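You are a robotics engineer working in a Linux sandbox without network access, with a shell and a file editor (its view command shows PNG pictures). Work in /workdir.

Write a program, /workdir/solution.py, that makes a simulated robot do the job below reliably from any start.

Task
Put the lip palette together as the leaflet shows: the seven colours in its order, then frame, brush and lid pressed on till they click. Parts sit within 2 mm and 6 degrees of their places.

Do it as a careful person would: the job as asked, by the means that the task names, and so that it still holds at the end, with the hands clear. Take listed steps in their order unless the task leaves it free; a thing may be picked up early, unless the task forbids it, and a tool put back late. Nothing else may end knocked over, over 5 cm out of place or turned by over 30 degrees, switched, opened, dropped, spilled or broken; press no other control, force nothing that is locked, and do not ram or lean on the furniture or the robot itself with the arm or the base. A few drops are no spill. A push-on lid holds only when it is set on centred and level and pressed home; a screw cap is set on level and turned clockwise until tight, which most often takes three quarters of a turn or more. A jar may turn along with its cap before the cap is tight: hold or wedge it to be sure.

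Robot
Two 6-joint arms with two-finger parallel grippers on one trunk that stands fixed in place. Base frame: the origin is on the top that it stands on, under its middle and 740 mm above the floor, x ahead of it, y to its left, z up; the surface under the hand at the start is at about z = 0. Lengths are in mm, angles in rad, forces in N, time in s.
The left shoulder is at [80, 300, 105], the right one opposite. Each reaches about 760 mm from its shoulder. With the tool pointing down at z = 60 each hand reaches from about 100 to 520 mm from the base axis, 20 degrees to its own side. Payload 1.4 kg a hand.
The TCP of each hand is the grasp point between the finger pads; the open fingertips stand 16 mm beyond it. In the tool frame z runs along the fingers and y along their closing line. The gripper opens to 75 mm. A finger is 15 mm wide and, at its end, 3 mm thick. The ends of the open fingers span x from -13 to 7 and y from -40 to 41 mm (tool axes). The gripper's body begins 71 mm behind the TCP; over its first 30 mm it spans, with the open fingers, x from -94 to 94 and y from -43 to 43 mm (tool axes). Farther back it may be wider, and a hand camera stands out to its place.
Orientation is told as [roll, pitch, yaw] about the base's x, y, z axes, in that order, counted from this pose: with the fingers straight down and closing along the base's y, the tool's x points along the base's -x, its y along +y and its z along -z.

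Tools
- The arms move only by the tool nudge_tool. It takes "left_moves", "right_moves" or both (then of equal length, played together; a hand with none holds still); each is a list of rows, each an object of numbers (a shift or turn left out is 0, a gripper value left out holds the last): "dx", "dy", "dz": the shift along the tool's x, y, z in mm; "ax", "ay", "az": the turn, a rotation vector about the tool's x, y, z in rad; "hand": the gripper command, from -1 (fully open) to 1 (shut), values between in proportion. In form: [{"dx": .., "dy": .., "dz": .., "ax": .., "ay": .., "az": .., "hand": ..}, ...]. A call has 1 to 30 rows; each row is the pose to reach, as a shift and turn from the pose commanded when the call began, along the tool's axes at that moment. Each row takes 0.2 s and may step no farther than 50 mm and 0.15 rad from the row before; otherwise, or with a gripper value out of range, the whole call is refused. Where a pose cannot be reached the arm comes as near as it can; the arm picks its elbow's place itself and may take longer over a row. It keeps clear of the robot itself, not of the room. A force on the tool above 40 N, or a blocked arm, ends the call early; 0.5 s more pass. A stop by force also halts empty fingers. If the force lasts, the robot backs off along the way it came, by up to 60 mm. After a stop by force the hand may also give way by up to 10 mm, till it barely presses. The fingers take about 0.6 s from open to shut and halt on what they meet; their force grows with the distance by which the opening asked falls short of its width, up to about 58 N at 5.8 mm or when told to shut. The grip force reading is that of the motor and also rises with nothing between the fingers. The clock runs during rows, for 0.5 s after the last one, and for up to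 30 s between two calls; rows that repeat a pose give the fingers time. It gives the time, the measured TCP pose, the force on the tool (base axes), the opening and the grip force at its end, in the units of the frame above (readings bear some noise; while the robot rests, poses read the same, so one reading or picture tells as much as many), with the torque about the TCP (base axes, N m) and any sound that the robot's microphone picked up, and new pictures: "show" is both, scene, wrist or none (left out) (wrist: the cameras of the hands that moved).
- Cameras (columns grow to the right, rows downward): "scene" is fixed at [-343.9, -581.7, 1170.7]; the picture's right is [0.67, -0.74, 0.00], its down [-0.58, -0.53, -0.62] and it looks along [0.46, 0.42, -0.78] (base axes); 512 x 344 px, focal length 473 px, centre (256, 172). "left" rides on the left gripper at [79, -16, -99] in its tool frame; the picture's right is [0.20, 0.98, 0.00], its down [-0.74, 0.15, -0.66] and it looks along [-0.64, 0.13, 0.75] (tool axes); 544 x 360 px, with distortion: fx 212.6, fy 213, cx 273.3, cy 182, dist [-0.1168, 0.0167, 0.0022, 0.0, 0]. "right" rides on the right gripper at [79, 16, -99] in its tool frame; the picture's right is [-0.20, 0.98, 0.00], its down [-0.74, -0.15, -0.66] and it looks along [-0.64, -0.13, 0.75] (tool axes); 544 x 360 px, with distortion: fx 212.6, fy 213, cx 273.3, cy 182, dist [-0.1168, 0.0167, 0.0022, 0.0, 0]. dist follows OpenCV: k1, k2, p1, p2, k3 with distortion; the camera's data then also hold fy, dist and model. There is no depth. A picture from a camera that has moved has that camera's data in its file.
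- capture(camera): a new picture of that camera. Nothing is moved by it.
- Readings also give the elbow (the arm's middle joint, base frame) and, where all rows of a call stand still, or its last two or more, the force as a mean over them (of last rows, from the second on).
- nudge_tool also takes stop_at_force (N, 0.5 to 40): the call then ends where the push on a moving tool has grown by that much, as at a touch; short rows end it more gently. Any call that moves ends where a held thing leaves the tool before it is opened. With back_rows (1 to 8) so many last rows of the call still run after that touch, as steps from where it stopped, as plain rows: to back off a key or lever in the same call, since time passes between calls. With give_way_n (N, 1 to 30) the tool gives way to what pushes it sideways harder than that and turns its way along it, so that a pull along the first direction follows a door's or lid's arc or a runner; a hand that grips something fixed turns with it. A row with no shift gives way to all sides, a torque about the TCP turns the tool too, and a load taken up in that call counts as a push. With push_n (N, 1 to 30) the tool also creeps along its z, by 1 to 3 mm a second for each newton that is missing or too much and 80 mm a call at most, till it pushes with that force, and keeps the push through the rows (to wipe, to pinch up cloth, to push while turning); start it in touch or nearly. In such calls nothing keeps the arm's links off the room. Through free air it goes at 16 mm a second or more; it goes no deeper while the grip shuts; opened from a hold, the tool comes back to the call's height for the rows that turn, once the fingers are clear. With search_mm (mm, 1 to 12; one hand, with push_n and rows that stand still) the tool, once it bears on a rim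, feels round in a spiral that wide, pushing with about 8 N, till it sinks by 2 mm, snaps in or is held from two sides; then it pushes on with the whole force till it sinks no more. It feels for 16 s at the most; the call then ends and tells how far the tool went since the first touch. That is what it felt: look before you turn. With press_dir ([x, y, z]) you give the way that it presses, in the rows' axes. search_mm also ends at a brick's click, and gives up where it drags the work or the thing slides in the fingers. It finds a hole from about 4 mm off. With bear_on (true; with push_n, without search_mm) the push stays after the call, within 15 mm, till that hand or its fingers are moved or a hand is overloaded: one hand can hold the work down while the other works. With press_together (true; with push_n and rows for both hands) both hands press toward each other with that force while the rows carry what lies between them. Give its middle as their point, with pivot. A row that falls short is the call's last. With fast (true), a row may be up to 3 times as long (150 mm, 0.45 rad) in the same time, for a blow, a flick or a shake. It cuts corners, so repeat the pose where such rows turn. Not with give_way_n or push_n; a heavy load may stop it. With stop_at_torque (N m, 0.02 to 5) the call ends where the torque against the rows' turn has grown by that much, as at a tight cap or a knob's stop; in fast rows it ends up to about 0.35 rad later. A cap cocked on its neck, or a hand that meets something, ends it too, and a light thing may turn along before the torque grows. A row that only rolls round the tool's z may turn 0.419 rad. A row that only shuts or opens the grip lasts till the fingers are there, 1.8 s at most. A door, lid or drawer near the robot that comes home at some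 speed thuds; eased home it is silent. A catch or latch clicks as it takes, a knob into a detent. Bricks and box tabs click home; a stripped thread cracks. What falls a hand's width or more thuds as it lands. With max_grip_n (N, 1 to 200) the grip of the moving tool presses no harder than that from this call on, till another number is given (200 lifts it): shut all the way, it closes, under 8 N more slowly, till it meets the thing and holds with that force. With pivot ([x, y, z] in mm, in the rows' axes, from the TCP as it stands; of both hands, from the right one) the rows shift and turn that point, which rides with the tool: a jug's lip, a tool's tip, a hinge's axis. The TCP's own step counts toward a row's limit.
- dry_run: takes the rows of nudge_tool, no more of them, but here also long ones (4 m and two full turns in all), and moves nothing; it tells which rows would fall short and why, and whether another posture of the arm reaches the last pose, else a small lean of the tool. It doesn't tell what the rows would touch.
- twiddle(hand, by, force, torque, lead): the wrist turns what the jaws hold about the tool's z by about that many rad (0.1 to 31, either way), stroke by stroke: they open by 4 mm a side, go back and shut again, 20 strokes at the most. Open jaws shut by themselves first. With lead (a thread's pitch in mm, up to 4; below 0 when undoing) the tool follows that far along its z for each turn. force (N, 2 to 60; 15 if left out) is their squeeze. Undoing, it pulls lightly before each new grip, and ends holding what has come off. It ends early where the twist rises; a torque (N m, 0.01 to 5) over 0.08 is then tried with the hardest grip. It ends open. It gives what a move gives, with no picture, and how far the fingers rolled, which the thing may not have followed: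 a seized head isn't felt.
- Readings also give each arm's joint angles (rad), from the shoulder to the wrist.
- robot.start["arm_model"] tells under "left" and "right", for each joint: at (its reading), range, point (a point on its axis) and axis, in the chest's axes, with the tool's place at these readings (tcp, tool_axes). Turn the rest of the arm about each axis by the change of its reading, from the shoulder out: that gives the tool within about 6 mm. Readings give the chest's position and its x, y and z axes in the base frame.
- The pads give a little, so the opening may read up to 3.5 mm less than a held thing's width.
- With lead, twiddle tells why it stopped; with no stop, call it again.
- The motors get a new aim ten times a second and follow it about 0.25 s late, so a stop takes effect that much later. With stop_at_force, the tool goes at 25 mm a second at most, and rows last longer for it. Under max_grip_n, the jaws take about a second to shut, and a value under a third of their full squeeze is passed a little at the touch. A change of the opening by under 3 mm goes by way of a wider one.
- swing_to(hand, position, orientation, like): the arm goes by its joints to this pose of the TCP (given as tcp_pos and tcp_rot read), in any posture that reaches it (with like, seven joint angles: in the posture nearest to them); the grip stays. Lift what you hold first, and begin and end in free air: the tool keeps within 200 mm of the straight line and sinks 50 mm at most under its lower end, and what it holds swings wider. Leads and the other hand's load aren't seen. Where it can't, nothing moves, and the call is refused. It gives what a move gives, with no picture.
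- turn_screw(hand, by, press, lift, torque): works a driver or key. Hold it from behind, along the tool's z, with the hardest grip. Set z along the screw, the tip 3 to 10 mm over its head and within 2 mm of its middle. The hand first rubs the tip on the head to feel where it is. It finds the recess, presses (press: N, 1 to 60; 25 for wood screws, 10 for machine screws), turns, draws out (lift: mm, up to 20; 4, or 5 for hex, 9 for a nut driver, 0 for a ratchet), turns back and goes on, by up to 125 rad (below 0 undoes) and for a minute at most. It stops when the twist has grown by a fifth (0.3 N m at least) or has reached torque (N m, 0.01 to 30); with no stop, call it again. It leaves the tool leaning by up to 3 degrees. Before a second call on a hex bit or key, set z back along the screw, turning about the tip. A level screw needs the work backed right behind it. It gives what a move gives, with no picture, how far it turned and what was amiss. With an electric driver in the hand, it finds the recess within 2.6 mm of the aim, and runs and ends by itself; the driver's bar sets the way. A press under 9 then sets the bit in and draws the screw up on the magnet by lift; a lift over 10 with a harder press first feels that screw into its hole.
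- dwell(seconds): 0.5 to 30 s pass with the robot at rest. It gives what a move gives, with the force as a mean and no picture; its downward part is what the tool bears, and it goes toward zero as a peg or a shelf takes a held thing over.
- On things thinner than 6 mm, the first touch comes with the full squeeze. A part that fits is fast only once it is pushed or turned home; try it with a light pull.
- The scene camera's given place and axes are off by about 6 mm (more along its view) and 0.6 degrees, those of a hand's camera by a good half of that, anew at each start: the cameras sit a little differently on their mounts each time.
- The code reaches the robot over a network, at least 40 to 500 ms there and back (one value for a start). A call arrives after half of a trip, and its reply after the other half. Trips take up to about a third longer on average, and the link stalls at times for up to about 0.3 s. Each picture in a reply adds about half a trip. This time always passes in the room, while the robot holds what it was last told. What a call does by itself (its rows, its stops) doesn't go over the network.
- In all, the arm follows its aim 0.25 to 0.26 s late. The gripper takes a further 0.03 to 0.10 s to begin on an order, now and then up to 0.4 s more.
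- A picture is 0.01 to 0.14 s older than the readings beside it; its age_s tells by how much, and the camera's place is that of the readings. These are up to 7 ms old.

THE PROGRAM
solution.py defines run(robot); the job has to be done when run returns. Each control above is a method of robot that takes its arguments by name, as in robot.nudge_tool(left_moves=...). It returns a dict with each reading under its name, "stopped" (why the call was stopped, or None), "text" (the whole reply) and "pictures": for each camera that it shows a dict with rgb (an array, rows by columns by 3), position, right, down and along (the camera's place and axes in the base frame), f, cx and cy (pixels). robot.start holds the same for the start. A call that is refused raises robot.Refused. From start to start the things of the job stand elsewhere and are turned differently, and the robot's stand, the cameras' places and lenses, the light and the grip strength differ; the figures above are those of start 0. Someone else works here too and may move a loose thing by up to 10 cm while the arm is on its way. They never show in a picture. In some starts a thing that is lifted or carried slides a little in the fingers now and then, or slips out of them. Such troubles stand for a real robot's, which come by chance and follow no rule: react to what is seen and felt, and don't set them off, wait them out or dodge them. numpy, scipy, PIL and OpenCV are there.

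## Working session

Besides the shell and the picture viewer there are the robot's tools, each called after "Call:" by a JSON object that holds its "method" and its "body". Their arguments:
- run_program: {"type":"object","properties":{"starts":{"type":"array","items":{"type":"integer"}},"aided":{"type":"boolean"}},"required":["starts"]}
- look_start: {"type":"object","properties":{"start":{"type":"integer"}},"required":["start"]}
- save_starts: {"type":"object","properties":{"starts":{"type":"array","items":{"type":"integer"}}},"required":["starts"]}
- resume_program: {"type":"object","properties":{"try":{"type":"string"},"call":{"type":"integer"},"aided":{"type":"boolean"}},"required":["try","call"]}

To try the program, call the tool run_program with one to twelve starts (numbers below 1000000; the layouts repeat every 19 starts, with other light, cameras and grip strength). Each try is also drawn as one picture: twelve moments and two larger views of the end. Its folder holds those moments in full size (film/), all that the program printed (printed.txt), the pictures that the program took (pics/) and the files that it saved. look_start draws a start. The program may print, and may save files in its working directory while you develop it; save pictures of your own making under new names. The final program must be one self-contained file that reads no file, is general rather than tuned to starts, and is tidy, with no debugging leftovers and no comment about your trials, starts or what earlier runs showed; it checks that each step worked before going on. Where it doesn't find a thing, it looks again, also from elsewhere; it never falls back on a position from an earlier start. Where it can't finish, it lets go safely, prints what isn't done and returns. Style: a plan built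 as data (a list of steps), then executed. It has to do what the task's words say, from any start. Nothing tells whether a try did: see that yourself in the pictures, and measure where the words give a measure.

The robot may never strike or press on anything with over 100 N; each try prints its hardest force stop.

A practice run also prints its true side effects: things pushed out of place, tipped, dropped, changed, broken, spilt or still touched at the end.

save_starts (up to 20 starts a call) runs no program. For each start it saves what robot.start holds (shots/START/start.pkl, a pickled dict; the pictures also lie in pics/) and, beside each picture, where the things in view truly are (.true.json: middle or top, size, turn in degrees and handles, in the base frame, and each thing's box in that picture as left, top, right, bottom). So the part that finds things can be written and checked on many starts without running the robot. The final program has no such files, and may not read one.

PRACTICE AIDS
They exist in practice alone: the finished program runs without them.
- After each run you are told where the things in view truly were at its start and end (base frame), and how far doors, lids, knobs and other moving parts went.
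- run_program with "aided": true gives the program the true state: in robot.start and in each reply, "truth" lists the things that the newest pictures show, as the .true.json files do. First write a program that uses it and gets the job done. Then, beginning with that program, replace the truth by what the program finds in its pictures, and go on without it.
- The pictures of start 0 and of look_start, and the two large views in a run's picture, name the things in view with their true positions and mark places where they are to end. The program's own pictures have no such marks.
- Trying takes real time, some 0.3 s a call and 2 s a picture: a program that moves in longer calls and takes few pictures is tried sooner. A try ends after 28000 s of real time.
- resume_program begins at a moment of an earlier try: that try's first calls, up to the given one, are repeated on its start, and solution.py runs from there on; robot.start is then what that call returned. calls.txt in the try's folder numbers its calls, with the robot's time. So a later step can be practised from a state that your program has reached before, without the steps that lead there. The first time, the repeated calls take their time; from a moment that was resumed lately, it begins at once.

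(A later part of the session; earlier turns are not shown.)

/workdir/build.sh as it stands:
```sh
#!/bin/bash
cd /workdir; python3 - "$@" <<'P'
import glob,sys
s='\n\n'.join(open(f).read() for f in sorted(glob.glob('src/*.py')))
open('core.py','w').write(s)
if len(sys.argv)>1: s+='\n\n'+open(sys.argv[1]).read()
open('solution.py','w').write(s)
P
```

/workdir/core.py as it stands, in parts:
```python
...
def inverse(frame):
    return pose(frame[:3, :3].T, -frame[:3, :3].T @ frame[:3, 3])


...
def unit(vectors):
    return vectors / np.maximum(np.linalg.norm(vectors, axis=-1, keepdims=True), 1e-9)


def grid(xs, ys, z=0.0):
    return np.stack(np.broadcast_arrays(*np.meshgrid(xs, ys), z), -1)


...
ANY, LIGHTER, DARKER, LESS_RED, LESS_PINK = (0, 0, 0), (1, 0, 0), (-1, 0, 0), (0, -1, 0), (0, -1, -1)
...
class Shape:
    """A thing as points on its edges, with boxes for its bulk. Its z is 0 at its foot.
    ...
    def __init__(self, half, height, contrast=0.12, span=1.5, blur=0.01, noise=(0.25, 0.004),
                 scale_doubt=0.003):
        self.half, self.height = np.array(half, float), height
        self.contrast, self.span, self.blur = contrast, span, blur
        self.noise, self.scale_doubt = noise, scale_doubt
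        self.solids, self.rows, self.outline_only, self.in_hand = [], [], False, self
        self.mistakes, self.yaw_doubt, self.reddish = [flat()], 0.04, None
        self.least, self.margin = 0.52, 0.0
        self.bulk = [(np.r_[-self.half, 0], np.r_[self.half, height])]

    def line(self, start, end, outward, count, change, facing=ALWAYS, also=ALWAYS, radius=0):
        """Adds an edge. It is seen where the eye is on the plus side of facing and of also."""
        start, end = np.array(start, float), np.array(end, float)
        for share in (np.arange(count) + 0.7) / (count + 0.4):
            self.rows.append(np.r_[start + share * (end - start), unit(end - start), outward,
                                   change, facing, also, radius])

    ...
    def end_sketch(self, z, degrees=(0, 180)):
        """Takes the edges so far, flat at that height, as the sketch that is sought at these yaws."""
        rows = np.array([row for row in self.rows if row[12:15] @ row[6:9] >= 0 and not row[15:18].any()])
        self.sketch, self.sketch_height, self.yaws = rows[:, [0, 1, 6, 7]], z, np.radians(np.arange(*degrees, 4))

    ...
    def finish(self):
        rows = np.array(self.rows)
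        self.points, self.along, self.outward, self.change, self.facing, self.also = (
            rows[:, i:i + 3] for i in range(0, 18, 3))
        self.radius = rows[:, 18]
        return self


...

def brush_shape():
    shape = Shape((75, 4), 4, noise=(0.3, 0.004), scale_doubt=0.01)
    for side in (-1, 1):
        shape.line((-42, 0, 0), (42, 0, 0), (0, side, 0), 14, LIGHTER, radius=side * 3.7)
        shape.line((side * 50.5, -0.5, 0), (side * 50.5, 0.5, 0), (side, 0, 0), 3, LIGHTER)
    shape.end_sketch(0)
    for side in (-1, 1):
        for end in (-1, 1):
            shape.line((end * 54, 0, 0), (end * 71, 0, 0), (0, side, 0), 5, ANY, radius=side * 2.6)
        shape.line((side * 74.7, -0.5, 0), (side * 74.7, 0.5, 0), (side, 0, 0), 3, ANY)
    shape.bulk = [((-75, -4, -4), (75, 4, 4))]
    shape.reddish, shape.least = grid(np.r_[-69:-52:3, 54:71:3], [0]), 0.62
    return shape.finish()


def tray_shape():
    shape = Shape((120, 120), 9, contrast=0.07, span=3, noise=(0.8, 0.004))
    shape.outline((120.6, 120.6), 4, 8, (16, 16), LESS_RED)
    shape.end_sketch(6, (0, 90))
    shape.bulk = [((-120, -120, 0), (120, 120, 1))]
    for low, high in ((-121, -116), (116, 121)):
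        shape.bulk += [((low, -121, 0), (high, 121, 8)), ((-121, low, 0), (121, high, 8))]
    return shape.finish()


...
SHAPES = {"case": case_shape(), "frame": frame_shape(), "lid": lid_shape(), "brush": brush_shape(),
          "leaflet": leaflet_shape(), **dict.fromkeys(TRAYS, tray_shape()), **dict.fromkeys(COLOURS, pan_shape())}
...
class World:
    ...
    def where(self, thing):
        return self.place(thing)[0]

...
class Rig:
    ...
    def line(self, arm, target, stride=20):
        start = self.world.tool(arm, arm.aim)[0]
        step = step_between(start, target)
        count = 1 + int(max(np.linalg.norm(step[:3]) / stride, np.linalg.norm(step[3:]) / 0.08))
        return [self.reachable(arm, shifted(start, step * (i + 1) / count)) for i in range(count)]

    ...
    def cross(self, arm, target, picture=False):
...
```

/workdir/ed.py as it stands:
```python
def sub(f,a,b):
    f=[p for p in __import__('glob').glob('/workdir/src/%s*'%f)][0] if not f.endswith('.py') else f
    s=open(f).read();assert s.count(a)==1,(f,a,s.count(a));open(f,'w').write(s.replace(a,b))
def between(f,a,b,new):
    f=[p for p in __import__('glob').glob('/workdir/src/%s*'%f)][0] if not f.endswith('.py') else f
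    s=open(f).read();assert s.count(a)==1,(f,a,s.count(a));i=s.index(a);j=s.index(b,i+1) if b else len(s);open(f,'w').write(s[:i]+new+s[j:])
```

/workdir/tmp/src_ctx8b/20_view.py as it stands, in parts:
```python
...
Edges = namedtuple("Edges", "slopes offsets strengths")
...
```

```bash
cd /workdir && cat crop.py; sed -n 1,207p src/20_view.py; sed -n 60,144p src/40_world.py
```

```text
# crop.py run "calls" names scale x0,y0,x1,y1 (in upright picture px) cols [g]
from lab import *
import sys,glob
run=glob.glob('runs/%s*'%sys.argv[1])[0];L=pickle.load(open(run+'/log.pkl','rb'));sc=float(sys.argv[4])
names=sys.argv[3].split(',');x0,y0,x1,y1=[int(float(a)*sc) for a in sys.argv[5].split(',')]
arms={h:Chain(L[0],h) for h in('left','right')};ims=[]
for i in eval(sys.argv[2]):
    r=L[i]
    for h,p in r.get('pictures',{}).items():
        if h=='scene': continue
        v=View(p,arms[h],arms[h].read(r),r[h+'_width'])
        if 'toolcam' in r: v.hide_gripper(r['toolcam'])
        F={n:(FRAMED_CASE if fr is True else case_shape(fr) if fr else SHAPES[n],p,g,ok) for n,fr,p,g,ok in r.get('fits',[])};it=[]
        for n,(s,p,g,ok) in F.items():
            if n in names or 'all' in names:
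                it.append((s,p,(0,255,255) if ok else (255,255,0),[(F[m][1],lo,hi) for m in F if m!=n for lo,hi in F[m][0].solids]))
                if len(sys.argv)>7: it.append((s,g,(255,0,255)))
        im=np.ascontiguousarray(draw(v,it,sc)[y0:y1,x0:x1]);cv2.putText(im,str(i),(4,14),0,.5,(255,255,0));ims.append(im)
save('tmp/a.png',tile(ims,int(sys.argv[6]) if len(sys.argv)>6 else 3))
# ---------------------------------------------------------------- pictures

TABLE_GREEN = (106, 112, 94)
Edges = namedtuple("Edges", "slopes offsets strengths")
Fit = namedtuple("Fit", "pose step covariance quality count merit")


def sample(image, pixels):
    grid = pixels.reshape(-1, pixels.shape[-2], 2).astype(np.float32)
    values = cv2.remap(image, grid, None, cv2.INTER_LINEAR, borderMode=cv2.BORDER_REPLICATE)
    return values.reshape(pixels.shape[:-1] + image.shape[2:])


def behind(points, eye, low, high, start=0):
    """Which points the box hides from the eye; with a start below 0, also those in front of it."""
    rays = eye - points + 1e-9
    first, second = (low - points) / rays, (high - points) / rays
    leaves = np.minimum(np.maximum(first, second).min(-1), 1)
    return leaves > np.maximum(np.minimum(first, second).max(-1), start) + 1e-3


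def table_colour(rgb):
    """The colour of the green table: that of the least red among the lit parts of the picture."""
    small = cv2.resize(rgb, None, fx=0.25, fy=0.25, interpolation=cv2.INTER_AREA).reshape(-1, 3) + 1
    small = small[small.mean(1) > 0.6 * np.median(small.mean(1))]
    redness = small[:, 0] / small[:, 1]
    return np.median(small[redness <= np.percentile(redness, 15)], 0)


def edge_width(light):
    """How wide a picture's edges are, in pixels, told by how little more blur flattens them."""
    soft = cv2.GaussianBlur(light, (0, 0), 1.5)
    slopes = [np.hypot(*np.gradient(image)) for image in (light, soft)]
    steep, flattened = (cv2.dilate(slope, np.ones((3, 3))) for slope in slopes)
    crests = slopes[1] > np.maximum(0.9 * flattened, 0.15 * soft + 0.001)
    return 1.5 / np.sqrt(max(np.median(steep[crests] / flattened[crests]) ** 2 - 1, 1)) if crests.any() else 0


def sharpened(rgb):
    """Takes out what blur a lens has beyond that of a good one (Richardson and Lucy's method)."""
    sharp = light = (rgb / 255 + 0.02) ** 2.2
    blur = partial(cv2.GaussianBlur, ksize=(0, 0), sigmaX=np.sqrt(max(edge_width(light.mean(-1)) ** 2 - 0.46, 0.01)))
    for _ in range(15):
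        sharp = sharp * blur(light / blur(sharp))
    return (sharp ** (1 / 2.2) - 0.02).clip(0, 1) * 255


def tints(rgb):
    """Colours as light, red and blue."""
    red, green, blue = np.moveaxis(np.log(rgb + 12), -1, 0)
    return np.stack([np.sqrt(rgb.mean(-1)) / 4, 3 * (red - green), 1.5 * (blue - green)], -1)


class View:
    """One picture of a hand camera, with the arm's readings at that moment."""

    def __init__(self, picture, arm, joints, width):
        self.arm, self.joints, self.width = arm, joints, width
        self.focal = np.array([picture["f"], picture.get("fy", picture["f"])])
        self.centre = np.array([picture["cx"], picture["cy"]])
        self.distortion = np.array(picture.get("dist", np.zeros(5)))
        rgb = sharpened(np.asarray(picture["rgb"], np.float32))
        self.size = np.array(rgb.shape[1::-1])
        self.rgb = (rgb * (TABLE_GREEN / table_colour(rgb))).astype(np.float32)
        self.channels = tints(cv2.GaussianBlur(self.rgb, (0, 0), 0.6))
        self.channels[..., 0] = tints(self.rgb)[..., 0]
        self.hidden = np.zeros(rgb.shape[:2], np.float32)
        self.seen, self.missed = set(), set()

    def project(self, points):
        depth = np.maximum(points[..., 2], 1e-3)
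        x, y = np.clip(points[..., 0] / depth, -9, 9), np.clip(points[..., 1] / depth, -9, 9)
        k1, k2, p1, p2, k3 = self.distortion
        square = x * x + y * y
        gain = 1 + square * (k1 + square * (k2 + square * k3))
        return self.centre + self.focal * np.stack(
            [x * gain + 2 * p1 * x * y + p2 * (square + 2 * x * x),
             y * gain + p1 * (square + 2 * y * y) + 2 * p2 * x * y], -1)

    def shows(self, pixels):
        inside = ((pixels > 3) & (pixels < self.size - 4)).all(-1)
        return inside & (sample(self.hidden, np.clip(pixels, 0, 4000)) < 0.1)

    def colours(self, frame, points):
        """The tints at a frame's points, the frame given in the camera's axes, and which of them show."""
        points = apply(frame, points)
        pixels = self.project(points)
        return sample(self.channels, pixels), self.shows(pixels) & (points[..., 2] > 20)

    def hide_gripper(self, tool):
        """Masks fingers and body, given the tool's pose in the camera's axes."""
        side, half = self.arm.camera_side, self.width / 2
        solids = [list(product((-60, 8), (-half - 26, half + 26), (-72, -95))),
                  list(product((-60, 8), (-side * (half + 24), side * (45 - half)), (-64, -95)))]
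        for tip, knee, shoulder, top, _, root in finger_corners(side, self.width):
            heel = tip - (7, 2.5 * np.sign(tip[1]), -0.5)
            solids += [[tip, knee, root, heel], [knee, shoulder, top, root, top - (0, 0, 25), root - (0, 0, 25)]]
        for corners in solids:
            outline = np.concatenate([np.linspace(*ends, 6) for ends in product(apply(tool, corners), repeat=2)])
            cv2.fillConvexPoly(self.hidden, cv2.convexHull(self.project(outline).round().astype(np.int32)), 1.0)
        self.hidden[int(self.size[1] * 0.84):, 90:-90] = 1
        self.hidden = cv2.dilate(self.hidden, np.ones((5, 5)))

    def edge_points(self, shape, frame, blockers=()):
        """The shape's edge points in its own axes, their pixels, and which of them can be seen."""
        eye = inverse(frame)[:3, 3]
        rays = eye - shape.points
        points = shape.points + shape.radius[:, None] * unit(np.cross(rays, shape.along))
        pixels = self.project(apply(frame, points))
        seen = ((rays * shape.facing).sum(1) >= 0) & ((rays * shape.also).sum(1) >= 0)
        seen &= self.shows(pixels)
        for low, high in shape.solids:
            seen &= ~behind(points, eye, low, high, -1 if shape.outline_only else 0)
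        for place, low, high in blockers:
            back = inverse(place)
            seen &= ~behind(apply(back @ frame, points), back[:3, 3], low, high)
        return points, pixels, seen

    def edges(self, shape, frame, reach, blockers):
        """Seeks edges across each of the shape's edge points, up to reach pixels away."""
        points, pixels, seen = self.edge_points(shape, frame, blockers)
        if seen.sum() < 8:
            return None
        points, pixels, change = points[seen], pixels[seen], shape.change[seen]
        rates = np.stack([(self.project(apply(frame, points + 0.05 * axis)) - pixels) / 0.05
                          for axis in np.eye(3)], -1)
        along = unit(np.einsum("nij,nj->ni", rates, shape.along[seen]))
        across = along[:, ::-1] * (-1, 1)
        outward = np.where(shape.radius[seen, None] != 0, points - shape.points[seen], shape.outward[seen])
        across *= np.sign(np.einsum("ni,nij,nj->n", across, rates, outward))[:, None]
        slopes = np.einsum("ni,nij->nj", across, rates)
        steps = np.arange(-reach - 1, reach + 1.01, 0.5)
        line = pixels[:, None] + across[:, None] * steps[:, None]
        spread = np.arange(-shape.span, shape.span + 0.1)
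        profile = sum(sample(self.channels, line + along[:, None] * k) for k in spread) / len(spread)
        rise = gaussian_filter1d(profile[:, 2:] - profile[:, :-2], 2 * shape.blur, axis=1)
        response = np.where(change.any(1)[:, None], (rise * change[:, None]).sum(2),
                            np.linalg.norm(rise, axis=2))
        before, here, after = response[:, :-2], response[:, 1:-1], response[:, 2:]
        offsets = steps[2:-2] + 0.25 * (before - after) / np.minimum(before + after - 2 * here, -1e-6)
        peaks = np.where((here >= before) & (here > after) & self.shows(line[:, 2:-2]), here, 0).clip(0)
        best = np.argsort(-peaks, 1)[:, :int(2 + reach / 3)]
        peaks, offsets = (np.take_along_axis(values, best, 1) for values in (peaks, offsets))
        strengths = peaks ** 2 / (peaks ** 2 + shape.contrast ** 2 + (0.25 * peaks[:, :1]) ** 2)
        return Edges(np.c_[slopes, np.cross(points, slopes)], np.where(peaks > 0, offsets, 0), strengths)

    def locate(self, shape, guess, covariance, blockers=(), starts=40):
        """Fits the shape near a guess of its pose in the camera's axes. Gives a Fit or None."""
        first = self.edges(shape, guess, 2, blockers)
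        if first is None:
            return None
        prior = np.linalg.inv(covariance)
        spread = np.sqrt(np.einsum("ni,ij,nj->n", first.slopes, covariance, first.slopes))
        spread = np.percentile(spread, 80)
        found = self.edges(shape, guess, int(np.clip(2.5 * spread + 2, 3, 26)), blockers)
        random = np.random.default_rng(0).standard_normal((starts * 12, 6))
        steps = np.r_[np.zeros((1, 6)), 1.2 * random @ np.linalg.cholesky(covariance).T]
        blur = np.clip(spread / 3, 1, 3)
        steps = steps[np.argsort(-settle(found, steps, prior, 0, blur)[1])[:starts]]
        for width in np.geomspace(blur, 0.7, 6):
            steps, merits = settle(found, steps, prior, 0, width, True)
        chosen = []
        for step in steps[np.argsort(-merits)]:
            if len(chosen) < 3 and all(np.std(found.slopes @ (step - other)) > 1 for other in chosen):
                chosen.append(step)
        fits = [self.polish(shape, guess, step, prior, blockers) for step in chosen]
        return max(filter(None, fits), key=lambda fit: fit.merit, default=None)

    def polish(self, shape, guess, step, prior, blockers):
        frame = shifted(guess, step)
        for reach, widths in ((5, (1.6, 1.2, 1.0)), (3, (0.9, 0.7, 0.6)), (2, (0.6, 0.5))):
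            found = self.edges(shape, frame, reach, blockers)
            if found is None:
                return None
            mean, steps = step_between(frame, guess), np.zeros((1, 6))
            for width in widths:
                steps, _ = settle(found, steps, prior, mean, width, True)
            frame = shifted(frame, steps[0])
        misses = found.offsets - (found.slopes @ steps[0])[:, None]
        likely = found.strengths * np.exp(-misses ** 2 / (2 * 0.7 ** 2))
        weights = likely / (likely.sum(1, keepdims=True) + 0.15)
        information = found.slopes.T @ (found.slopes * weights.sum(1)[:, None])
        covariance = np.linalg.inv(information + np.diag([1e-4] * 3 + [1.0] * 3))
        rest = covariance @ found.slopes.T @ (weights * misses).sum(1)
        middle = np.array([0, 0, shape.height / 2])
        ray = inverse(frame)[:3, 3] - middle
        nod = 2 * np.cross(unit(ray), (0, 0, 1))
        resizing = shape.scale_doubt * np.array([np.r_[ray, 0, 0, 0], np.r_[np.cross(middle, nod), nod]])
        covariance = covariance + np.diag(np.repeat(shape.noise, 3) ** 2) + resizing.T @ resizing
        away = step_between(guess, frame)
        hits = likely.max(1)
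        return Fit(frame, rest, covariance, hits.mean(), len(hits),
                   (hits - 0.3).sum() - 0.25 * min(away @ prior @ away, 40))


def settle(edges, steps, prior, mean, width, improve=False):
    """Rates pose steps by the edges near them; if asked, first draws each toward those edges."""
    misses = edges.offsets - (steps @ edges.slopes.T)[..., None]
    likely = edges.strengths * np.exp(-misses ** 2 / (2 * width ** 2))
    away = steps - mean
    merits = likely.max(2).sum(1) - 0.25 * np.einsum("hi,ij,hj->h", away, prior, away)
    if improve:
        weights = likely / (likely.sum(2, keepdims=True) + 0.15) / max(width, 1) ** 2
        normal = (edges.slopes.T * weights.sum(2)[:, None]) @ edges.slopes + prior
        pull = (weights * misses).sum(2) @ edges.slopes - away @ prior
        steps = steps + np.linalg.solve(normal, pull[..., None])[..., 0]
    return steps, merits
        return self.tool(arm, self.joints[arm]) if arm else (np.eye(4), np.zeros((6, self.size)))

    def place(self, thing):
        frame, rates = self.holder(thing.parent)
        rates[:, thing.slots] = adjoint(frame @ thing.pose)
        return frame @ thing.pose, rates

    def where(self, thing):
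        return self.place(thing)[0]

    def doubt(self, thing):
        """How unsure a thing's place is, sideways."""
        return np.sqrt(np.diag(self.covariance)[thing.slots][:2].max())

    def update(self, rates, misses, noise):
        spread = self.covariance @ rates.T
        gain = np.linalg.solve(rates @ spread + noise, spread.T).T
        change = gain @ misses
        self.covariance = self.covariance - gain @ spread.T
        self.covariance = (self.covariance + self.covariance.T) / 2
        for arm, slots in self.slots.items():
            self.errors[arm] = self.errors[arm] + change[slots]
        for thing in self.known():
            thing.pose = shifted(thing.pose, change[thing.slots])

    def moved(self, arm, joints):
        """Lets the joints' play fade with the way that the arm has gone."""
        kept = np.exp(-np.linalg.norm(joints - self.joints[arm]) / 0.8)
        slots = np.arange(self.size)[self.slots[arm]][PLAY]
        self.covariance[slots] *= kept
        self.covariance[:, slots] *= kept
        self.covariance[slots, slots] += (1 - kept ** 2) * PLAY_SPREAD ** 2
        self.errors[arm][PLAY] *= kept
        self.joints[arm] = joints

    def put(self, thing, frame, spread, parent=None, rates=None):
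        """Sets a thing's base-frame pose anew; rates tell how that pose hangs on other numbers."""
        holder, holder_rates = self.holder(parent)
        rows = np.zeros((6, self.size)) if rates is None else adjoint(inverse(frame)) @ (rates - holder_rates)
        cross = rows @ self.covariance
        self.covariance[thing.slots], self.covariance[:, thing.slots] = cross, cross.T
        self.covariance[thing.slots, thing.slots] = cross @ rows.T + np.diag(np.square(spread))
        thing.pose, thing.parent = inverse(holder) @ frame, parent

    def hand_over(self, thing, parent, spread):
        frame, rates = self.place(thing)
        self.put(thing, frame, spread, parent, rates)

    def gripped(self, thing, arm):
        """Takes in that the fingers have shut on the thing and set it square."""
        self.hand_over(thing, arm, [0.2] * 3 + [0.003] * 3)
        axis = max(np.r_[thing.pose[:3, :2].T, -thing.pose[:3, :2].T], key=lambda axis: axis[1])
        self.loosen(thing, (0.3 + 15 * abs(axis[0]), 5, 0.3, 0.2, 0.015, 0.3 + abs(axis[0])), thing.pose)
        rates = adjoint(thing.pose) @ np.eye(self.size)[thing.slots]
        rates[:3] += np.cross(rates[3:].T, thing.pose[:3, 3]).T
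        self.update(rates[[1, 3, 5]], np.array([-thing.pose[1, 3], -axis[2], np.arcsin(axis[0])]),
                    np.diag([0.4, 0.02, 0.02 + 0.1 * abs(axis[0])]) ** 2)

    def loosen(self, thing, spread, frame=np.eye(4)):
        """Makes a pose less sure, along the thing's own axes or those in which it stands as that frame."""
        back = adjoint(pose(frame[:3, :3].T))
        self.covariance[thing.slots, thing.slots] += back @ np.diag(np.square(spread)) @ back.T

    def rest(self, thing, height, spread):
        """Takes in that the thing lies level, with its foot at about that height."""
        frame, rates = self.place(thing)
        rates = adjoint(inverse(pose(None, frame[:3, 3]))) @ rates
        self.update(rates[2:5], np.array([height - frame[2, 3], frame[1, 2], -frame[0, 2]]),
                    np.diag([spread, 0.002, 0.002]) ** 2)

    def expect(self, view, place):
        """A place as the view's camera would have it: pose, rates in its own axes, covariance."""
        (camera, camera_rates), (frame, rates) = self.camera(view.arm, view.joints), place
        rates = adjoint(inverse(frame)) @ (rates - camera_rates)
        return inverse(camera) @ frame, rates, rates @ self.covariance @ rates.T

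    def take_in(self, view, place, fit):
        guess, rates, _ = self.expect(view, place)
        self.update(rates, step_between(guess, fit.pose) + fit.step, fit.covariance)

    def blockers(self, view, thing):
        """Boxes that may hide a thing, each with its pose in the camera's axes."""
        back = inverse(self.camera(view.arm, view.joints)[0])
        return [(back @ self.where(other), low - (2.5, 2.5, 0), high + 2.5)
                for other in self.known() if other is not thing for low, high in other.shape.solids]
```

```bash
cd /workdir && python3 crop.py 029_start108 "[140,141,142]" brush 3 130,0,400,330 3 && cp tmp/a.png tmp/b.png && python3 crop.py 029_start108 "[140,141,142]" none 3 130,0,400,330 3
```

```text
(no output)
```

View /workdir/tmp/b.png

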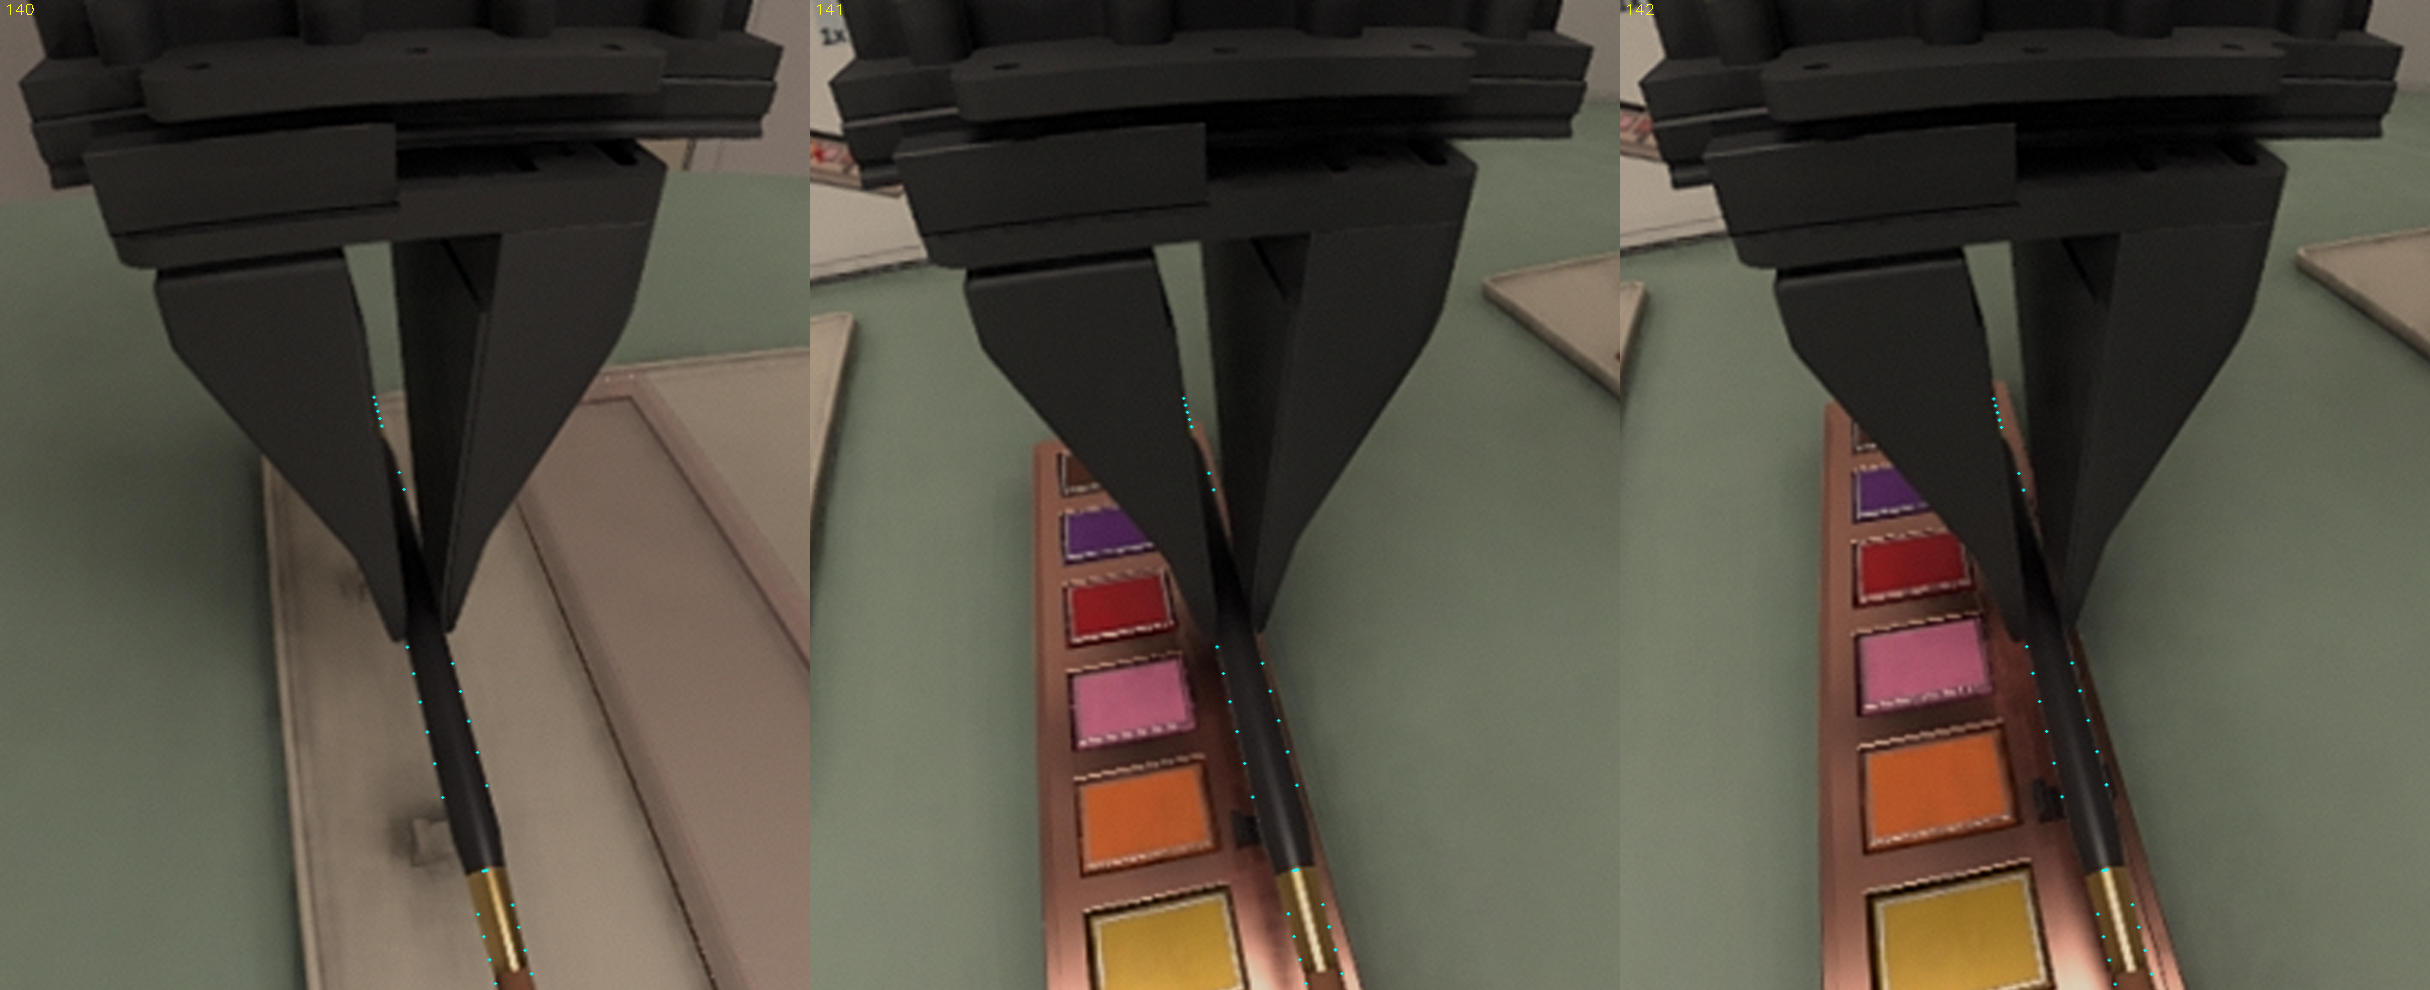

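```bash
cd /workdir && for d in runs/029_* runs/026_*; do echo -n "${d: -4} "; awk '/PICK brush/{f=1;n=0;next} f&&/ d \[| dC \[/{n++; if(n<=9){match($0,/ (d|dC) \[[^]]*\]/); printf "%s", substr($0,RSTART,RLENGTH)} }' $d/out.txt | sed 's/  */ /g; s/ dC /C/g; s/ d //g; s/\[ /[/g'; echo; done; cat rp.py
```

```text
t100 [-2.5 -0.4 0.4][-2.6 -0.1 0.6][-2.6 -0.1 0.6][-2.5 -0.1 -0.4][-2.3 0.3 1.2]C[1.5 -0.3 1.3]C[1.2 0.4 1.5]C[1.6 0.2 1.4][-1.9 -0.2 -0.6]
t101 [-1.3 0. 1.1][-1.2 0.7 1.4][-1.2 0.7 1.4][-0. 0.7 1.4][0. 1.2 1.3]C[0.6 0.6 2.1]C[1.2 0.4 1.9]C[2. 0.9 1.8][0.8 1.2 -0.4]
t102 [1.6 -1.1 1.2][2.1 -1.1 0.9][2.1 -1. 0.9][2.1 -1. 0.9][2.9 -1. -0.1][3.7 -0.7 1. ]C[-0.7 -2. 0.9]C[-1.1 -1. 1.4]C[-0.8 -0.8 1.2]
t103 [-2.6 1.4 2.7][-1.4 1.5 2.1][-1.3 1.6 2. ][-1.3 1.6 2. ][-0.6 1.6 2. ][-0.4 1.9 2.8]C[0. -2. 2.]C[-0.5 -0.6 3. ]C[-0.7 -0.5 3. ]
t104 [-0.4 -2. 0.7][-0.6 -1.3 0.9][-0.8 -1. 1. ][-0.8 -1. 1. ][-0.1 -1. 1. ][-0.7 -1. 1.4]C[-0.9 1.1 1.5]C[0.6 -0.1 2.6]C[0.8 0.6 3.1]
t105 [0.8 1.8 1. ][0.8 1.9 1.1][0.8 1.9 1.1][0.5 1.9 1.1][0.3 0.8 1.8]C[-0.3 -0.6 1.4]C[-0.5 -0.7 2. ]C[-1.6 -1.9 2.2][0.8 0.8 -0.3]
t106 [-2.3 0.4 1.7][-2.1 0.5 1.7][-2.1 0.5 1.7][-2.1 0.5 1.7][-1.6 0.2 2.2]C[-0.1 -1. 2. ]C[0. -0.4 1.7]C[-0.8 -0.7 1.7][-29.6 1.6 -0. ]
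t107 [-1.7 -0.5 1. ][-1.3 -0.3 1. ][-1.3 -0.2 1. ][-1.3 -0.2 1. ][-0.5 -0.2 1. ][-0.3 -0.3 2. ]C[1.1 -2. 2.3]C[-0.4 -0.6 3.1]C[0.2 -0.5 3. ]
t108 [-0.9 -1.2 0.3][-0.8 -0.5 0.5][-0.7 -0.6 0.5][-0.7 -0.6 0.5][-0.6 -0.6 0.5][-0.5 -1. 1.1]C[0.4 0.1 0.8]C[-0.2 0.6 1.3]C[0.1 0.4 0.9]
t109 [-0.4 -0.2 0.7][-0.4 0.1 0.9][-0.3 0.1 0.9][-0.3 0.1 0.9][-0.2 0.1 0.9][-0.2 -0.1 0.5]C[-0.3 0.8 1. ]C[0.6 0.1 1. ]C[0.4 0.4 0. ]
t110 [-0.6 2.1 1.3][-0.2 2.2 1.1][0. 2.1 0.9][0. 2.1 0.9][0.4 2.1 0.9][0.1 1.4 0.7]C[0.6 -2. 0.6]C[0.2 -0.6 0.7]C[0.5 -0.4 0.3]
rt64 [1.6 0.1 1.6][2.1 0.2 1.4][2.4 0.3 1.3][2.4 0.3 1.3][3.5 0.3 1.3][3.2 0.2 2.3]C[-0.2 -1.8 2. ]C[-0.3 -0.7 3.1]C[0.1 -1.4 3. ]
rt27 [-1.9 0.1 2.5][-0.8 0.4 1.9][-0.7 0.6 1.8][-0.7 0.6 1.8][0. 0.6 1.8][-0.4 0.4 1.5]C[-0.8 -2.3 1.4]C[-0.4 -0.7 2.2]C[-0.5 -0.6 3. ]
rt28 [-0.9 -1.2 0.9][-0.8 -1. 0.8][-0.9 -0.9 0.9][-0.9 -0.9 0.9][-0.6 -0.9 0.9][-1.2 -1.4 0.4]C[-1. -0. 1.]C[0.3 0.5 2.7]C[0.4 0.2 2.4]
rt33 [0.5 -0.9 0.1][0.2 -0.3 0.6][0.2 -0.2 0.6][0.2 -0.2 0.6][-0.8 -0.2 -0.4][-0.3 -0. -0. ]C[0.9 0.4 -0.1]C[0.6 -0.1 0.1]C[1.2 -0.3 0. ]
rt36 [1.3 -0.2 -1.8][-0.7 -1.1 0.4][-0.8 -0.9 0.6][-0.8 -0.9 0.6][-0.8 -0.9 -0.4][-0.2 -1.3 -0.4]C[-1.8 -0.3 -0.2]C[0.2 -1. -0.6]C[0.1 -0.9 -0.9]
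# estimator-only replay of logged aided runs: rp.py tag runprefix... ; patches in tmp/patch_<tag>.py
import os;os.environ['OMP_NUM_THREADS']=os.environ['OPENBLAS_NUM_THREADS']='1'
import sys,glob,pickle,io,re
from multiprocessing import Pool
tag=sys.argv[1]
def one(d):
    G={};os.chdir('/workdir/tmp');src=open('/workdir/core.py').read()
    if os.path.exists('patch_%s.py'%tag): src+='\n'+open('patch_%s.py'%tag).read()
    exec(src+'\n'+open('/workdir/dbg.py').read().replace("open('out.txt','w')","open('rp_%s_%s.txt','w')"%(tag,d.split('/')[-1])),G);G['cv2'].setNumThreads(1)
    np=G['np'];inverse=G['inverse'];L=pickle.load(open(d+'/log.pkl','rb'));S=pickle.load(open(d+'/states.pkl','rb'));ks=sorted(k for k in S if k in eval(os.environ.get('STEPS','range(2,13)')))
    if not ks: return d,[]
    class R: start=L[0];Refused=KeyError
    st=S[ks[0]];R.start={**L[0]};job=G['DJob'].load(R,st);G['JOB']=job;W=job.world;sp=job.robot;E=[]
    for a in job.arms:
        a.joints=W.joints[a]
        if hasattr(a,'blur') or 'blur_of' in G:
            j=G['Job'](R);b=[x for x in j.arms if x.name==a.name][0];j.eyes.take(b,L[0]['pictures'][a.name]);a.blur=getattr(b,'blur',0)
    for r in L[:st['n']]: sp.take(r)
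    for k in ks:
        step=G['PLAN'][k]
        if step[0] not in('lay','press_on'): continue
        t=job.things[job.order[step[1]] if step[0]=='lay' else step[1]];job.focus=t.name;job.flush();G['pr']('== step',k,step);done=False;last=None
        for i in range(S[k]['n']+1,S[k+1]['n']+1 if k+1 in S else len(L)):
            r=L[i];sp.log=L[:i]+[dict(r,fits=[])];job.flush()
            if 'time' not in r: continue
            n,kw=r['call'];a=job.arms[int(kw.get('hand')=='right' or 'right_moves' in kw)];sp.take(r);job.note(a,r);rows=kw.get(a.name+'_moves')
            if 'max_grip_n' in kw and t.pose is not None and a.width>3: W.gripped(t,a)
            elif t.parent is a and rows and(rows[-1]['hand']<1 or a.width<3):
                if abs(inverse(W.where(job.case))@W.where(t))[1,3]<25 and abs(inverse(W.where(job.case))@W.where(t))[0,3]<100:
                    job.forget(t);done=True
                    if step[0]=='lay': job.fill(job.filled|{step[1]})
                    else: job.case.shape=G['FRAMED_CASE'];W.loosen(job.case,(1.5,1.5,0,0,0,.01))
                else: W.hand_over(t,None,(1.5,1.5,3,.1,.1,.04));W.rest(t,job.eyes.footing(t,W.where(t))[0] if t.name!='brush' else W.where(t)[2,3],.5)
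            if r.get('pictures'):
                v=job.eyes.take(a,r['pictures'][a.name]);near=np.linalg.norm((inverse(W.where(job.case))@job.tool(a))[:2,3]/(1.2,.9))<100
                if t.parent is a: job.eyes.follow_held(v,t)
                elif t.pose is not None:
                    job.landmarks(v,t)
                    if not job.eyes.confirm(v,t): job.fits.append('LOST');E.append(('lost',t.name,i))
                over=t.name in('frame','lid') and t.parent is a and abs((inverse(W.where(job.case))@W.where(t))[1,3])<30
                if over: pass
                elif t.parent is a and near or done:
                    job.landmarks(v,job.case)
                    if not job.eyes.confirm(v,job.case): job.fits.append('LOST');E.append(('lost','case',i))
                else: job.landmarks(v)
                T=G['tposes'](sp.truth.values())
                if t.parent is a and near and t.name in sp.fresh:
                    c=inverse(T['case'])@T[t.name];e=inverse(W.where(job.case))@W.where(t);last=(t.name,i,*(e[:3,3]-c[:3,3]),np.degrees(G['wrap'](G['yaw_of'](e)-G['yaw_of'](c),np.pi)))
            elif last and t.parent is a: E.append(last);last=None
    job.flush();return d.split('/')[-1],E
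if __name__=='__main__':
    import numpy as np;np.set_printoptions(precision=2,suppress=True)
    D=[d for p in sys.argv[2:] for d in sorted(glob.glob('/workdir/runs/%s*'%p))];A=Pool(2,maxtasksperchild=1).map(one,D,1);pickle.dump(A,open('/workdir/tmp/rp_%s.pkl'%tag,'wb'))
    for kind in('pan','frame','brush','lid'):
        rows=[(run[9:],e) for run,E in A for e in E if e[0]==kind or kind=='pan' and e[0] not in('frame','brush','lid','lost')]
        seen=set();rows=[(r,e) for r,e in rows if(r,e[0]) not in seen and not seen.add((r,e[0]))]
        if rows: X=np.array([e[2:] for _,e in rows]);print(kind,len(X),'mean',X.mean(0),'rms',np.sqrt((X**2).mean(0)),'bad',['%s@%d%s'%(r,e[1],np.round(e[2:5],1)) for r,e in rows if max(abs(e[2]),abs(e[3]))>1.65 or abs(e[4])>2.6])
    print('lost',[(run[9:],*e[1:]) for run,E in A for e in E if e[0]=='lost'])
```

```bash
cd /workdir && python3 - <<'P'
from ed import *
sub('10','''        self.noise, self.scale_doubt = noise, scale_doubt
''','''        self.noise, self.scale_doubt, self.best_seen = noise, scale_doubt, 0
''')
between('10','def brush_shape():','def tray_shape','''def brush_shape(held=False):
    """Of a held brush only the near end shows well, and that tells little of its height and slope."""
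    shape = Shape((75, 4), 4, noise=(0.3, 0.004), scale_doubt=0.15 if held else 0.01)
    for side in (-1, 1):
        shape.line((-42, 0, 0), (42, 0, 0), (0, side, 0), 14, LIGHTER, radius=side * 3.7)
        shape.line((side * 50.5, -0.5, 0), (side * 50.5, 0.5, 0), (side, 0, 0), 3, LIGHTER)
    shape.end_sketch(0)
    for side in (-1, 1):
        for end in (-1, 1):
            shape.line((end * 54, 0, 0), (end * 71, 0, 0), (0, side, 0), 5, ANY, radius=side * 2.6)
        shape.line((side * 74.7, -0.5, 0), (side * 74.7, 0.5, 0), (side, 0, 0), 3, ANY)
    if held:
        shape.best_seen = 50.5
    else:
        shape.in_hand = brush_shape(True)
    shape.bulk = [((-75, -4, -4), (75, 4, 4))]
    shape.reddish, shape.least = grid(np.r_[-69:-52:3, 54:71:3], [0]), 0.62
    return shape.finish()


''')
sub('20','''        middle = np.array([0, 0, shape.height / 2])
        ray = inverse(frame)[:3, 3] - middle
        nod = 2 * np.cross(unit(ray), (0, 0, 1))
''','''        eye = inverse(frame)[:3, 3]
        middle = np.array([shape.best_seen * np.sign(eye[0]), 0, shape.height / 2])
        ray = eye - middle
        nod = 2 * np.cross(unit(ray), (0, 0, 1)) if not shape.best_seen else np.cross(unit(ray), (1, 0, 0))
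''')
P
./build.sh; for r in 3.7 3.85 4.0; do cat > tmp/patch_r$r.py <<E
for _s in (SHAPES['brush'],SHAPES['brush'].in_hand): _s.radius=np.where(np.abs(_s.radius)>3,np.sign(_s.radius)*$r,_s.radius)
E
STEPS="[11]" python3 rp.py r$r 026 029; done
```

```text
brush 16 mean [ 0.15 -0.34  1.73 -0.18] rms [1.11 0.68 1.93 0.58] bad ['33@142[ 2.1 -0.1  1.5]', '100@140[1.9 0.  0.9]', '101@151[1.8 0.9 2.2]', '104@156[0.7 0.4 2.7]', '105@149[-1.7 -1.3  1. ]', '106@144[-0.8 -1.   2.8]', '64@163[-0.5 -0.6  2.7]']
lost []
brush 16 mean [-1.   -0.31  1.12 -0.17] rms [3.41 0.67 2.21 0.62] bad ['33@142[-3.1 -0.5 -0.3]', '100@140[1.9 0.  1. ]', '101@151[1.8 0.9 2.1]', '104@156[0.6 0.1 3.1]', '105@149[-1.7 -1.3  1. ]', '106@144[-0.8 -1.   2.7]', '107@172[-0.5 -0.3  2.8]', '110@160[-12.7   0.4  -4.5]', '64@163[-0.6 -0.7  2.6]']
lost []
brush 16 mean [-0.57 -0.19 -1.22 -0.11] rms [6.96 0.77 4.9  0.74] bad ['33@142[14.6 -1.1 -8.4]', '36@135[-10.7  -1.6  -6.3]', '100@140[ 1.7 -0.6  1.8]', '101@151[1.8 0.9 2. ]', '103@162[-0.7 -1.   2.6]', '104@156[11.7 -0.6 -7.7]', '105@149[-0.8 -0.4  6.8]', '106@144[-10.9   0.2  -5.6]', '107@172[-3.2  0.7 -6.6]', '110@160[-13.    1.1  -7.8]']
lost []
```

```bash
cd /workdir && cp tmp/src_ctx8b/20_view.py src/20_view.py && python3 - <<'P'
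from ed import *
sub('10','''        self.noise, self.scale_doubt, self.best_seen = noise, scale_doubt, 0
''','''        self.noise, self.scale_doubt, self.measured = noise, scale_doubt, np.ones(6)
''')
sub('10','''    """Of a held brush only the near end shows well, and that tells little of its height and slope."""
    shape = Shape((75, 4), 4, noise=(0.3, 0.004), scale_doubt=0.15 if held else 0.01)''','''    """Of a held brush only the near end shows, and that does not tell its height or slope."""
    shape = Shape((75, 4), 4, noise=(0.3, 0.004), scale_doubt=0.01)''')
sub('10','shape.best_seen = 50.5','shape.measured[2:5] = 0')
sub('20','''        return Edges(np.c_[slopes, np.cross(points, slopes)], np.where(peaks > 0, offsets, 0), strengths)''','''        slopes = np.c_[slopes, np.cross(points, slopes)] * shape.measured
        return Edges(slopes, np.where(peaks > 0, offsets, 0), strengths)''')
P
./build.sh; for r in 3.7 3.85 4.0; do STEPS="[11]" python3 rp.py r$r 025 026 029; done
```

```text
brush 23 mean [ 0.1  -0.24  1.51 -0.21] rms [0.89 0.57 1.7  0.56] bad ['54@210[1.7 0.  0.1]', '100@140[1.8 0.1 1. ]', '101@151[1.7 1.  2.6]', '104@156[0.4 0.3 2.7]']
lost []
brush 23 mean [-0.46 -0.17  1.04 -0.2 ] rms [3.06 0.57 2.24 0.6 ] bad ['54@210[ 1.8  0.  -0.1]', '33@142[ 1.7 -0.1  0.3]', '100@140[1.8 0.1 1. ]', '101@151[1.7 1.  2.5]', '110@160[-14.    0.9  -7.4]']
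lost []
brush 23 mean [ 0.15 -0.22 -2.03 -0.3 ] rms [4.87 0.94 5.4  0.66] bad ['32@141[ 0.5 -1.2 -7.4]', '37@135[11.9 -1.  -8.4]', '54@210[ 3.   0.  -0.6]', '33@142[ 3.2 -1.9 -9.8]', '100@140[ 1.7 -0.6  0.9]', '101@151[1.7 1.  2.4]', '104@156[11.8 -1.3 -9.4]', '106@144[-11.4   0.7  -9.8]', '107@172[-4.1  1.  -8.7]', '110@160[ -9.1   2.3 -12.3]']
lost []
```

```bash
cd /workdir && head -14 tmp/rp_r3.85_029_start110.txt | cut -c1-200; head -12 tmp/rp_r3.7_029_start104.txt | cut -c1-200;  head -12 tmp/rp_r4.0_029_start106.txt | cut -c1-200
```

```text
== step 11 ('press_on', 'brush')
151 r nu [ 383.8 -181.9   78.7] Fz0 w75  | T [ 389 -245   19] -91 t11 d [-0.6  2.1  1.3] 0.6
152 r nuP [ 387.5 -256.6   78.3] Fz-0 w75  bru:0.62/60 | T [ 389 -245   19] -91 t11 d [-0.1  2.2  1.1] 0.6
   ADOPT brush v 153 q0.62 n60 m19 [ 388.8 -242.8   20.1] -> [ 390.7 -229.6   11.7] 90.0 [389.0, -245.0, 19.0] -91.0
153 r nuP [ 388.1 -249.8   47.7] Fz-1 w23  !lea:0.42/27 bru:0.54/60 !lea:0.42/27 | T [ 389 -245   19] -91 t11 d [ 1.7 15.4 -7.3] 0.7
154 r nu [ 389.1 -246.8   32.7] Fz-2 w23  | T [ 389 -245   19] -91 t11 d [ 1.7 15.4 -7.3] 0.7
155 r nu [ 389.5 -246.7   33. ] Fz1 w7  | T [ 389 -245   19] -91 t12 d [ 0.7 15.4 -7.2] 0.7
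156 r nuP [ 388.3 -251.4   60.1] Fz-1 w7  bru:0.65/30 | T [ 388 -249   46] -91 t12 d [ 1.1 15.2 -7.8] 0.9
157 r nu [333.6  18.1  70.9] Fz-0 w7  | T [338  18  57] -147 t11 inC [-32.9  89.6] z[47.0, 67.0] dC [-12.1  -5.   -8.7] 0.4
158 r nuP [275.2 110.3  64. ] Fz-2 w7  bru:0.49/29 ~bru:0.52/33/m36 cas:0.54/128 | T [279 111  50] -166 t12 inC [ -0.  -15.5] z[45.0, 55.0] dC [-13.9   0.4  -7.8] 1.1
159 r nuP [274.5 111.   47.1] Fz0 w7  bru:0.50/29 cas:0.58/112 | T [279 112  33] -165 t12 inC [ -0.3 -16.5] z[28.0, 38.0] dC [-13.7   0.7  -7.9] 0.3
160 r nuP [274.2 110.5  45.9] Fz-0 w7  bru:0.49/29 ~bru:0.53/30/m47 cas:0.59/109 | T [278 112  31] -166 t12 inC [  0.7 -16.7] z[26.0, 37.0] dC [-14.    0.9  -7.4] 1.2
161 r nu [274.2 112.   38.1] Fz1 w7  heard: snap | T [278 113  24] -165 t12 inC [  0.4 -17.7] z[18.0, 30.0] dC [-14.4  -0.   -7.9] 0.4
162 r nu [274.6 111.8  38.3] Fz0 w7  | T [278 113  24] -165 t12 inC [  0.7 -17.7] z[18.0, 29.0] dC [-14.9   0.4  -7.7] -0.6
== step 11 ('press_on', 'brush')
146 r nu [ 323.2 -135.6   65.2] Fz-1 w75  | T [ 391 -234   19] -96 t11 d [-0.4 -2.   0.7] 0.7
147 r nuP [ 391.  -235.1   77.2] Fz0 w75  bru:0.66/60 | T [ 391 -234   19] -96 t11 d [-0.6 -1.3  0.9] 0.7
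148 r nuP [ 390.6 -234.5   46.4] Fz-0 w23  !lea:0.26/16 bru:0.67/60 !lea:0.19/15 | T [ 391 -234   19] -96 t11 d [-0.8 -1.   1. ] 0.6
149 r nu [ 389.9 -234.1   32.2] Fz-1 w23  | T [ 391 -234   19] -96 t11 d [-0.8 -1.   1. ] 0.6
150 r nu [ 390.  -234.    32.2] Fz-0 w6  | T [ 390 -234   19] -95 t12 d [-0.1 -1.   1. ] -0.4
151 r nuP [ 389.5 -233.3   57.4] Fz0 w6  bru:0.70/33 !lea:0.31/18 | T [ 390 -233   44] -95 t13 d [-0.7 -1.   1.2] -0.5
153 r nu [267.3 -80.5  60.5] Fz-1 w6  | T [268 -82  47] -165 t12 inC [116.3 -53.4] z[41.0, 52.0] dC [-0.9  1.1  1.3] 0.3
154 r nuP [169.6  -9.4  61.5] Fz1 w6  bru:0.57/33 cas:0.63/132 | T [170  -9  48] 160 t13 inC [ -0.8 -18.4] z[41.0, 54.0] dC [ 0.6 -0.2  2.1] -0.2
155 r nuP [169.7  -8.9  46. ] Fz-0 w6  bru:0.46/34 cas:0.63/118 | T [169  -9  31] 160 t13 inC [ -1.7 -18.7] z[25.0, 37.0] dC [0.8 0.5 2.5] 0.1
156 r nuP [170.7  -9.   46.2] Fz2 w6  bru:0.44/33 cas:0.63/118 | T [170  -9  31] 160 t13 inC [ -0.8 -18.4] z[25.0, 37.0] dC [0.4 0.3 2.7] -0.2
157 r nu [170.1  -9.3  38.4] Fz3 w6  heard: snap | T [171  -9  24] 160 t13 inC [  0.2 -18. ] z[18.0, 30.0] dC [-0.6 -0.2  2. ] 0.2
== step 11 ('press_on', 'brush')
137 r nuP [ 390.9 -318.3   76.6] Fz-1 w75  !lid:0.06/43 bru:0.60/60 !lid:0.02/43 | T [ 394 -319   19] -88 t11 d [-2.3  0.4  1.7] 0.4
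   ADOPT brush v 138 q0.66 n60 m21 [ 391.7 -318.6   20.7] -> [ 394.3 -306.9    9. ] 92.0 [394.0, -319.0, 19.0] -88.0
138 r nuP [ 390.9 -317.4   47.6] Fz1 w23  !lid:0.22/51 bru:0.56/60 !lid:0.22/51 | T [ 394 -319   19] -88 t11 d [  0.3  12.1 -10. ] 0.1
139 r nu [ 392.4 -317.8   33.8] Fz-1 w23  | T [ 394 -319   19] -88 t11 d [  0.3  12.1 -10. ] 0.1
140 r nu [ 392.5 -317.3   33.8] Fz1 w7  | T [ 394 -319   19] -88 t11 d [ -1.7  12.  -10. ] 0.3
141 r nuP [ 391.7 -317.4   59.8] Fz-0 w7  bru:0.63/29 !lid:0.29/63 | T [ 393 -318   45] -88 t12 d [ -0.9  11.5 -10.1] 0.4
142 r nuP [261.6 -58.4  62.6] Fz-0 w7  bru:0.56/28 cas:0.59/119 | T [263 -60  48] -112 t11 inC [  0.1 -16.2] z[42.0, 53.0] dC [-10.7   0.5 -10.1] 0.3
143 r nuP [261.6 -58.3  46.8] Fz-0 w7  bru:0.55/29 cas:0.58/110 | T [262 -59  32] -111 t12 inC [ -0.5 -17.5] z[26.0, 38.0] dC [-10.7   1.1 -10. ] -0.1
144 r nuP [261.4 -58.4  47.3] Fz-1 w7  bru:0.56/29 cas:0.58/111 | T [262 -60  32] -111 t12 inC [  0.4 -17.1] z[26.0, 38.0] dC [-11.4   0.7  -9.8] -0.2
145 r nu [260.7 -58.2  38.8] Fz3 w7  heard: snap | T [261 -59  24] -111 t11 inC [ -0.1 -18.4] z[18.0, 30.0] dC [-11.    1.5 -10.2] -0.2
146 r nu [260.7 -58.4  38.8] Fz-1 w7  | T [261 -59  24] -111 t11 inC [ -0.1 -18.4] z[18.0, 30.0] dC [-10.8   1.6 -10.2] -0.2
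```

```bash
cd /workdir && for r in 3.6 3.75; do cat > tmp/patch_r$r.py <<E
for _s in (SHAPES['brush'],SHAPES['brush'].in_hand): _s.radius=np.where(np.abs(_s.radius)>3,np.sign(_s.radius)*$r,_s.radius)
E
STEPS="[11]" python3 rp.py r$r 025 026 029; done; for r in 3.6 3.7 3.75 3.85; do cat tmp/rp_r${r}_0*.txt | grep "w2[0-9] " | grep -o "bru:0[.0-9]*/[56][0-9]" | cut -c5-8 | awk '{s+=$1;n++}END{print s/n,n}'; done
```

```text
brush 23 mean [ 0.08 -0.24  1.59 -0.21] rms [0.92 0.59 1.76 0.56] bad ['54@210[ 1.7 -0.   0.4]', '100@140[1.7 0.1 1.1]', '101@151[1.7 1.  2.7]', '104@156[0.4 0.5 2.7]']
lost []
brush 23 mean [ 0.1  -0.24  1.48 -0.2 ] rms [0.89 0.58 1.68 0.56] bad ['54@210[1.7 0.  0. ]', '100@140[1.8 0.1 1. ]', '101@151[1.7 1.  2.6]', '104@156[0.4 0.2 2.7]']
lost []
0.693333 33
0.672727 33
0.658182 33
0.623636 33
```

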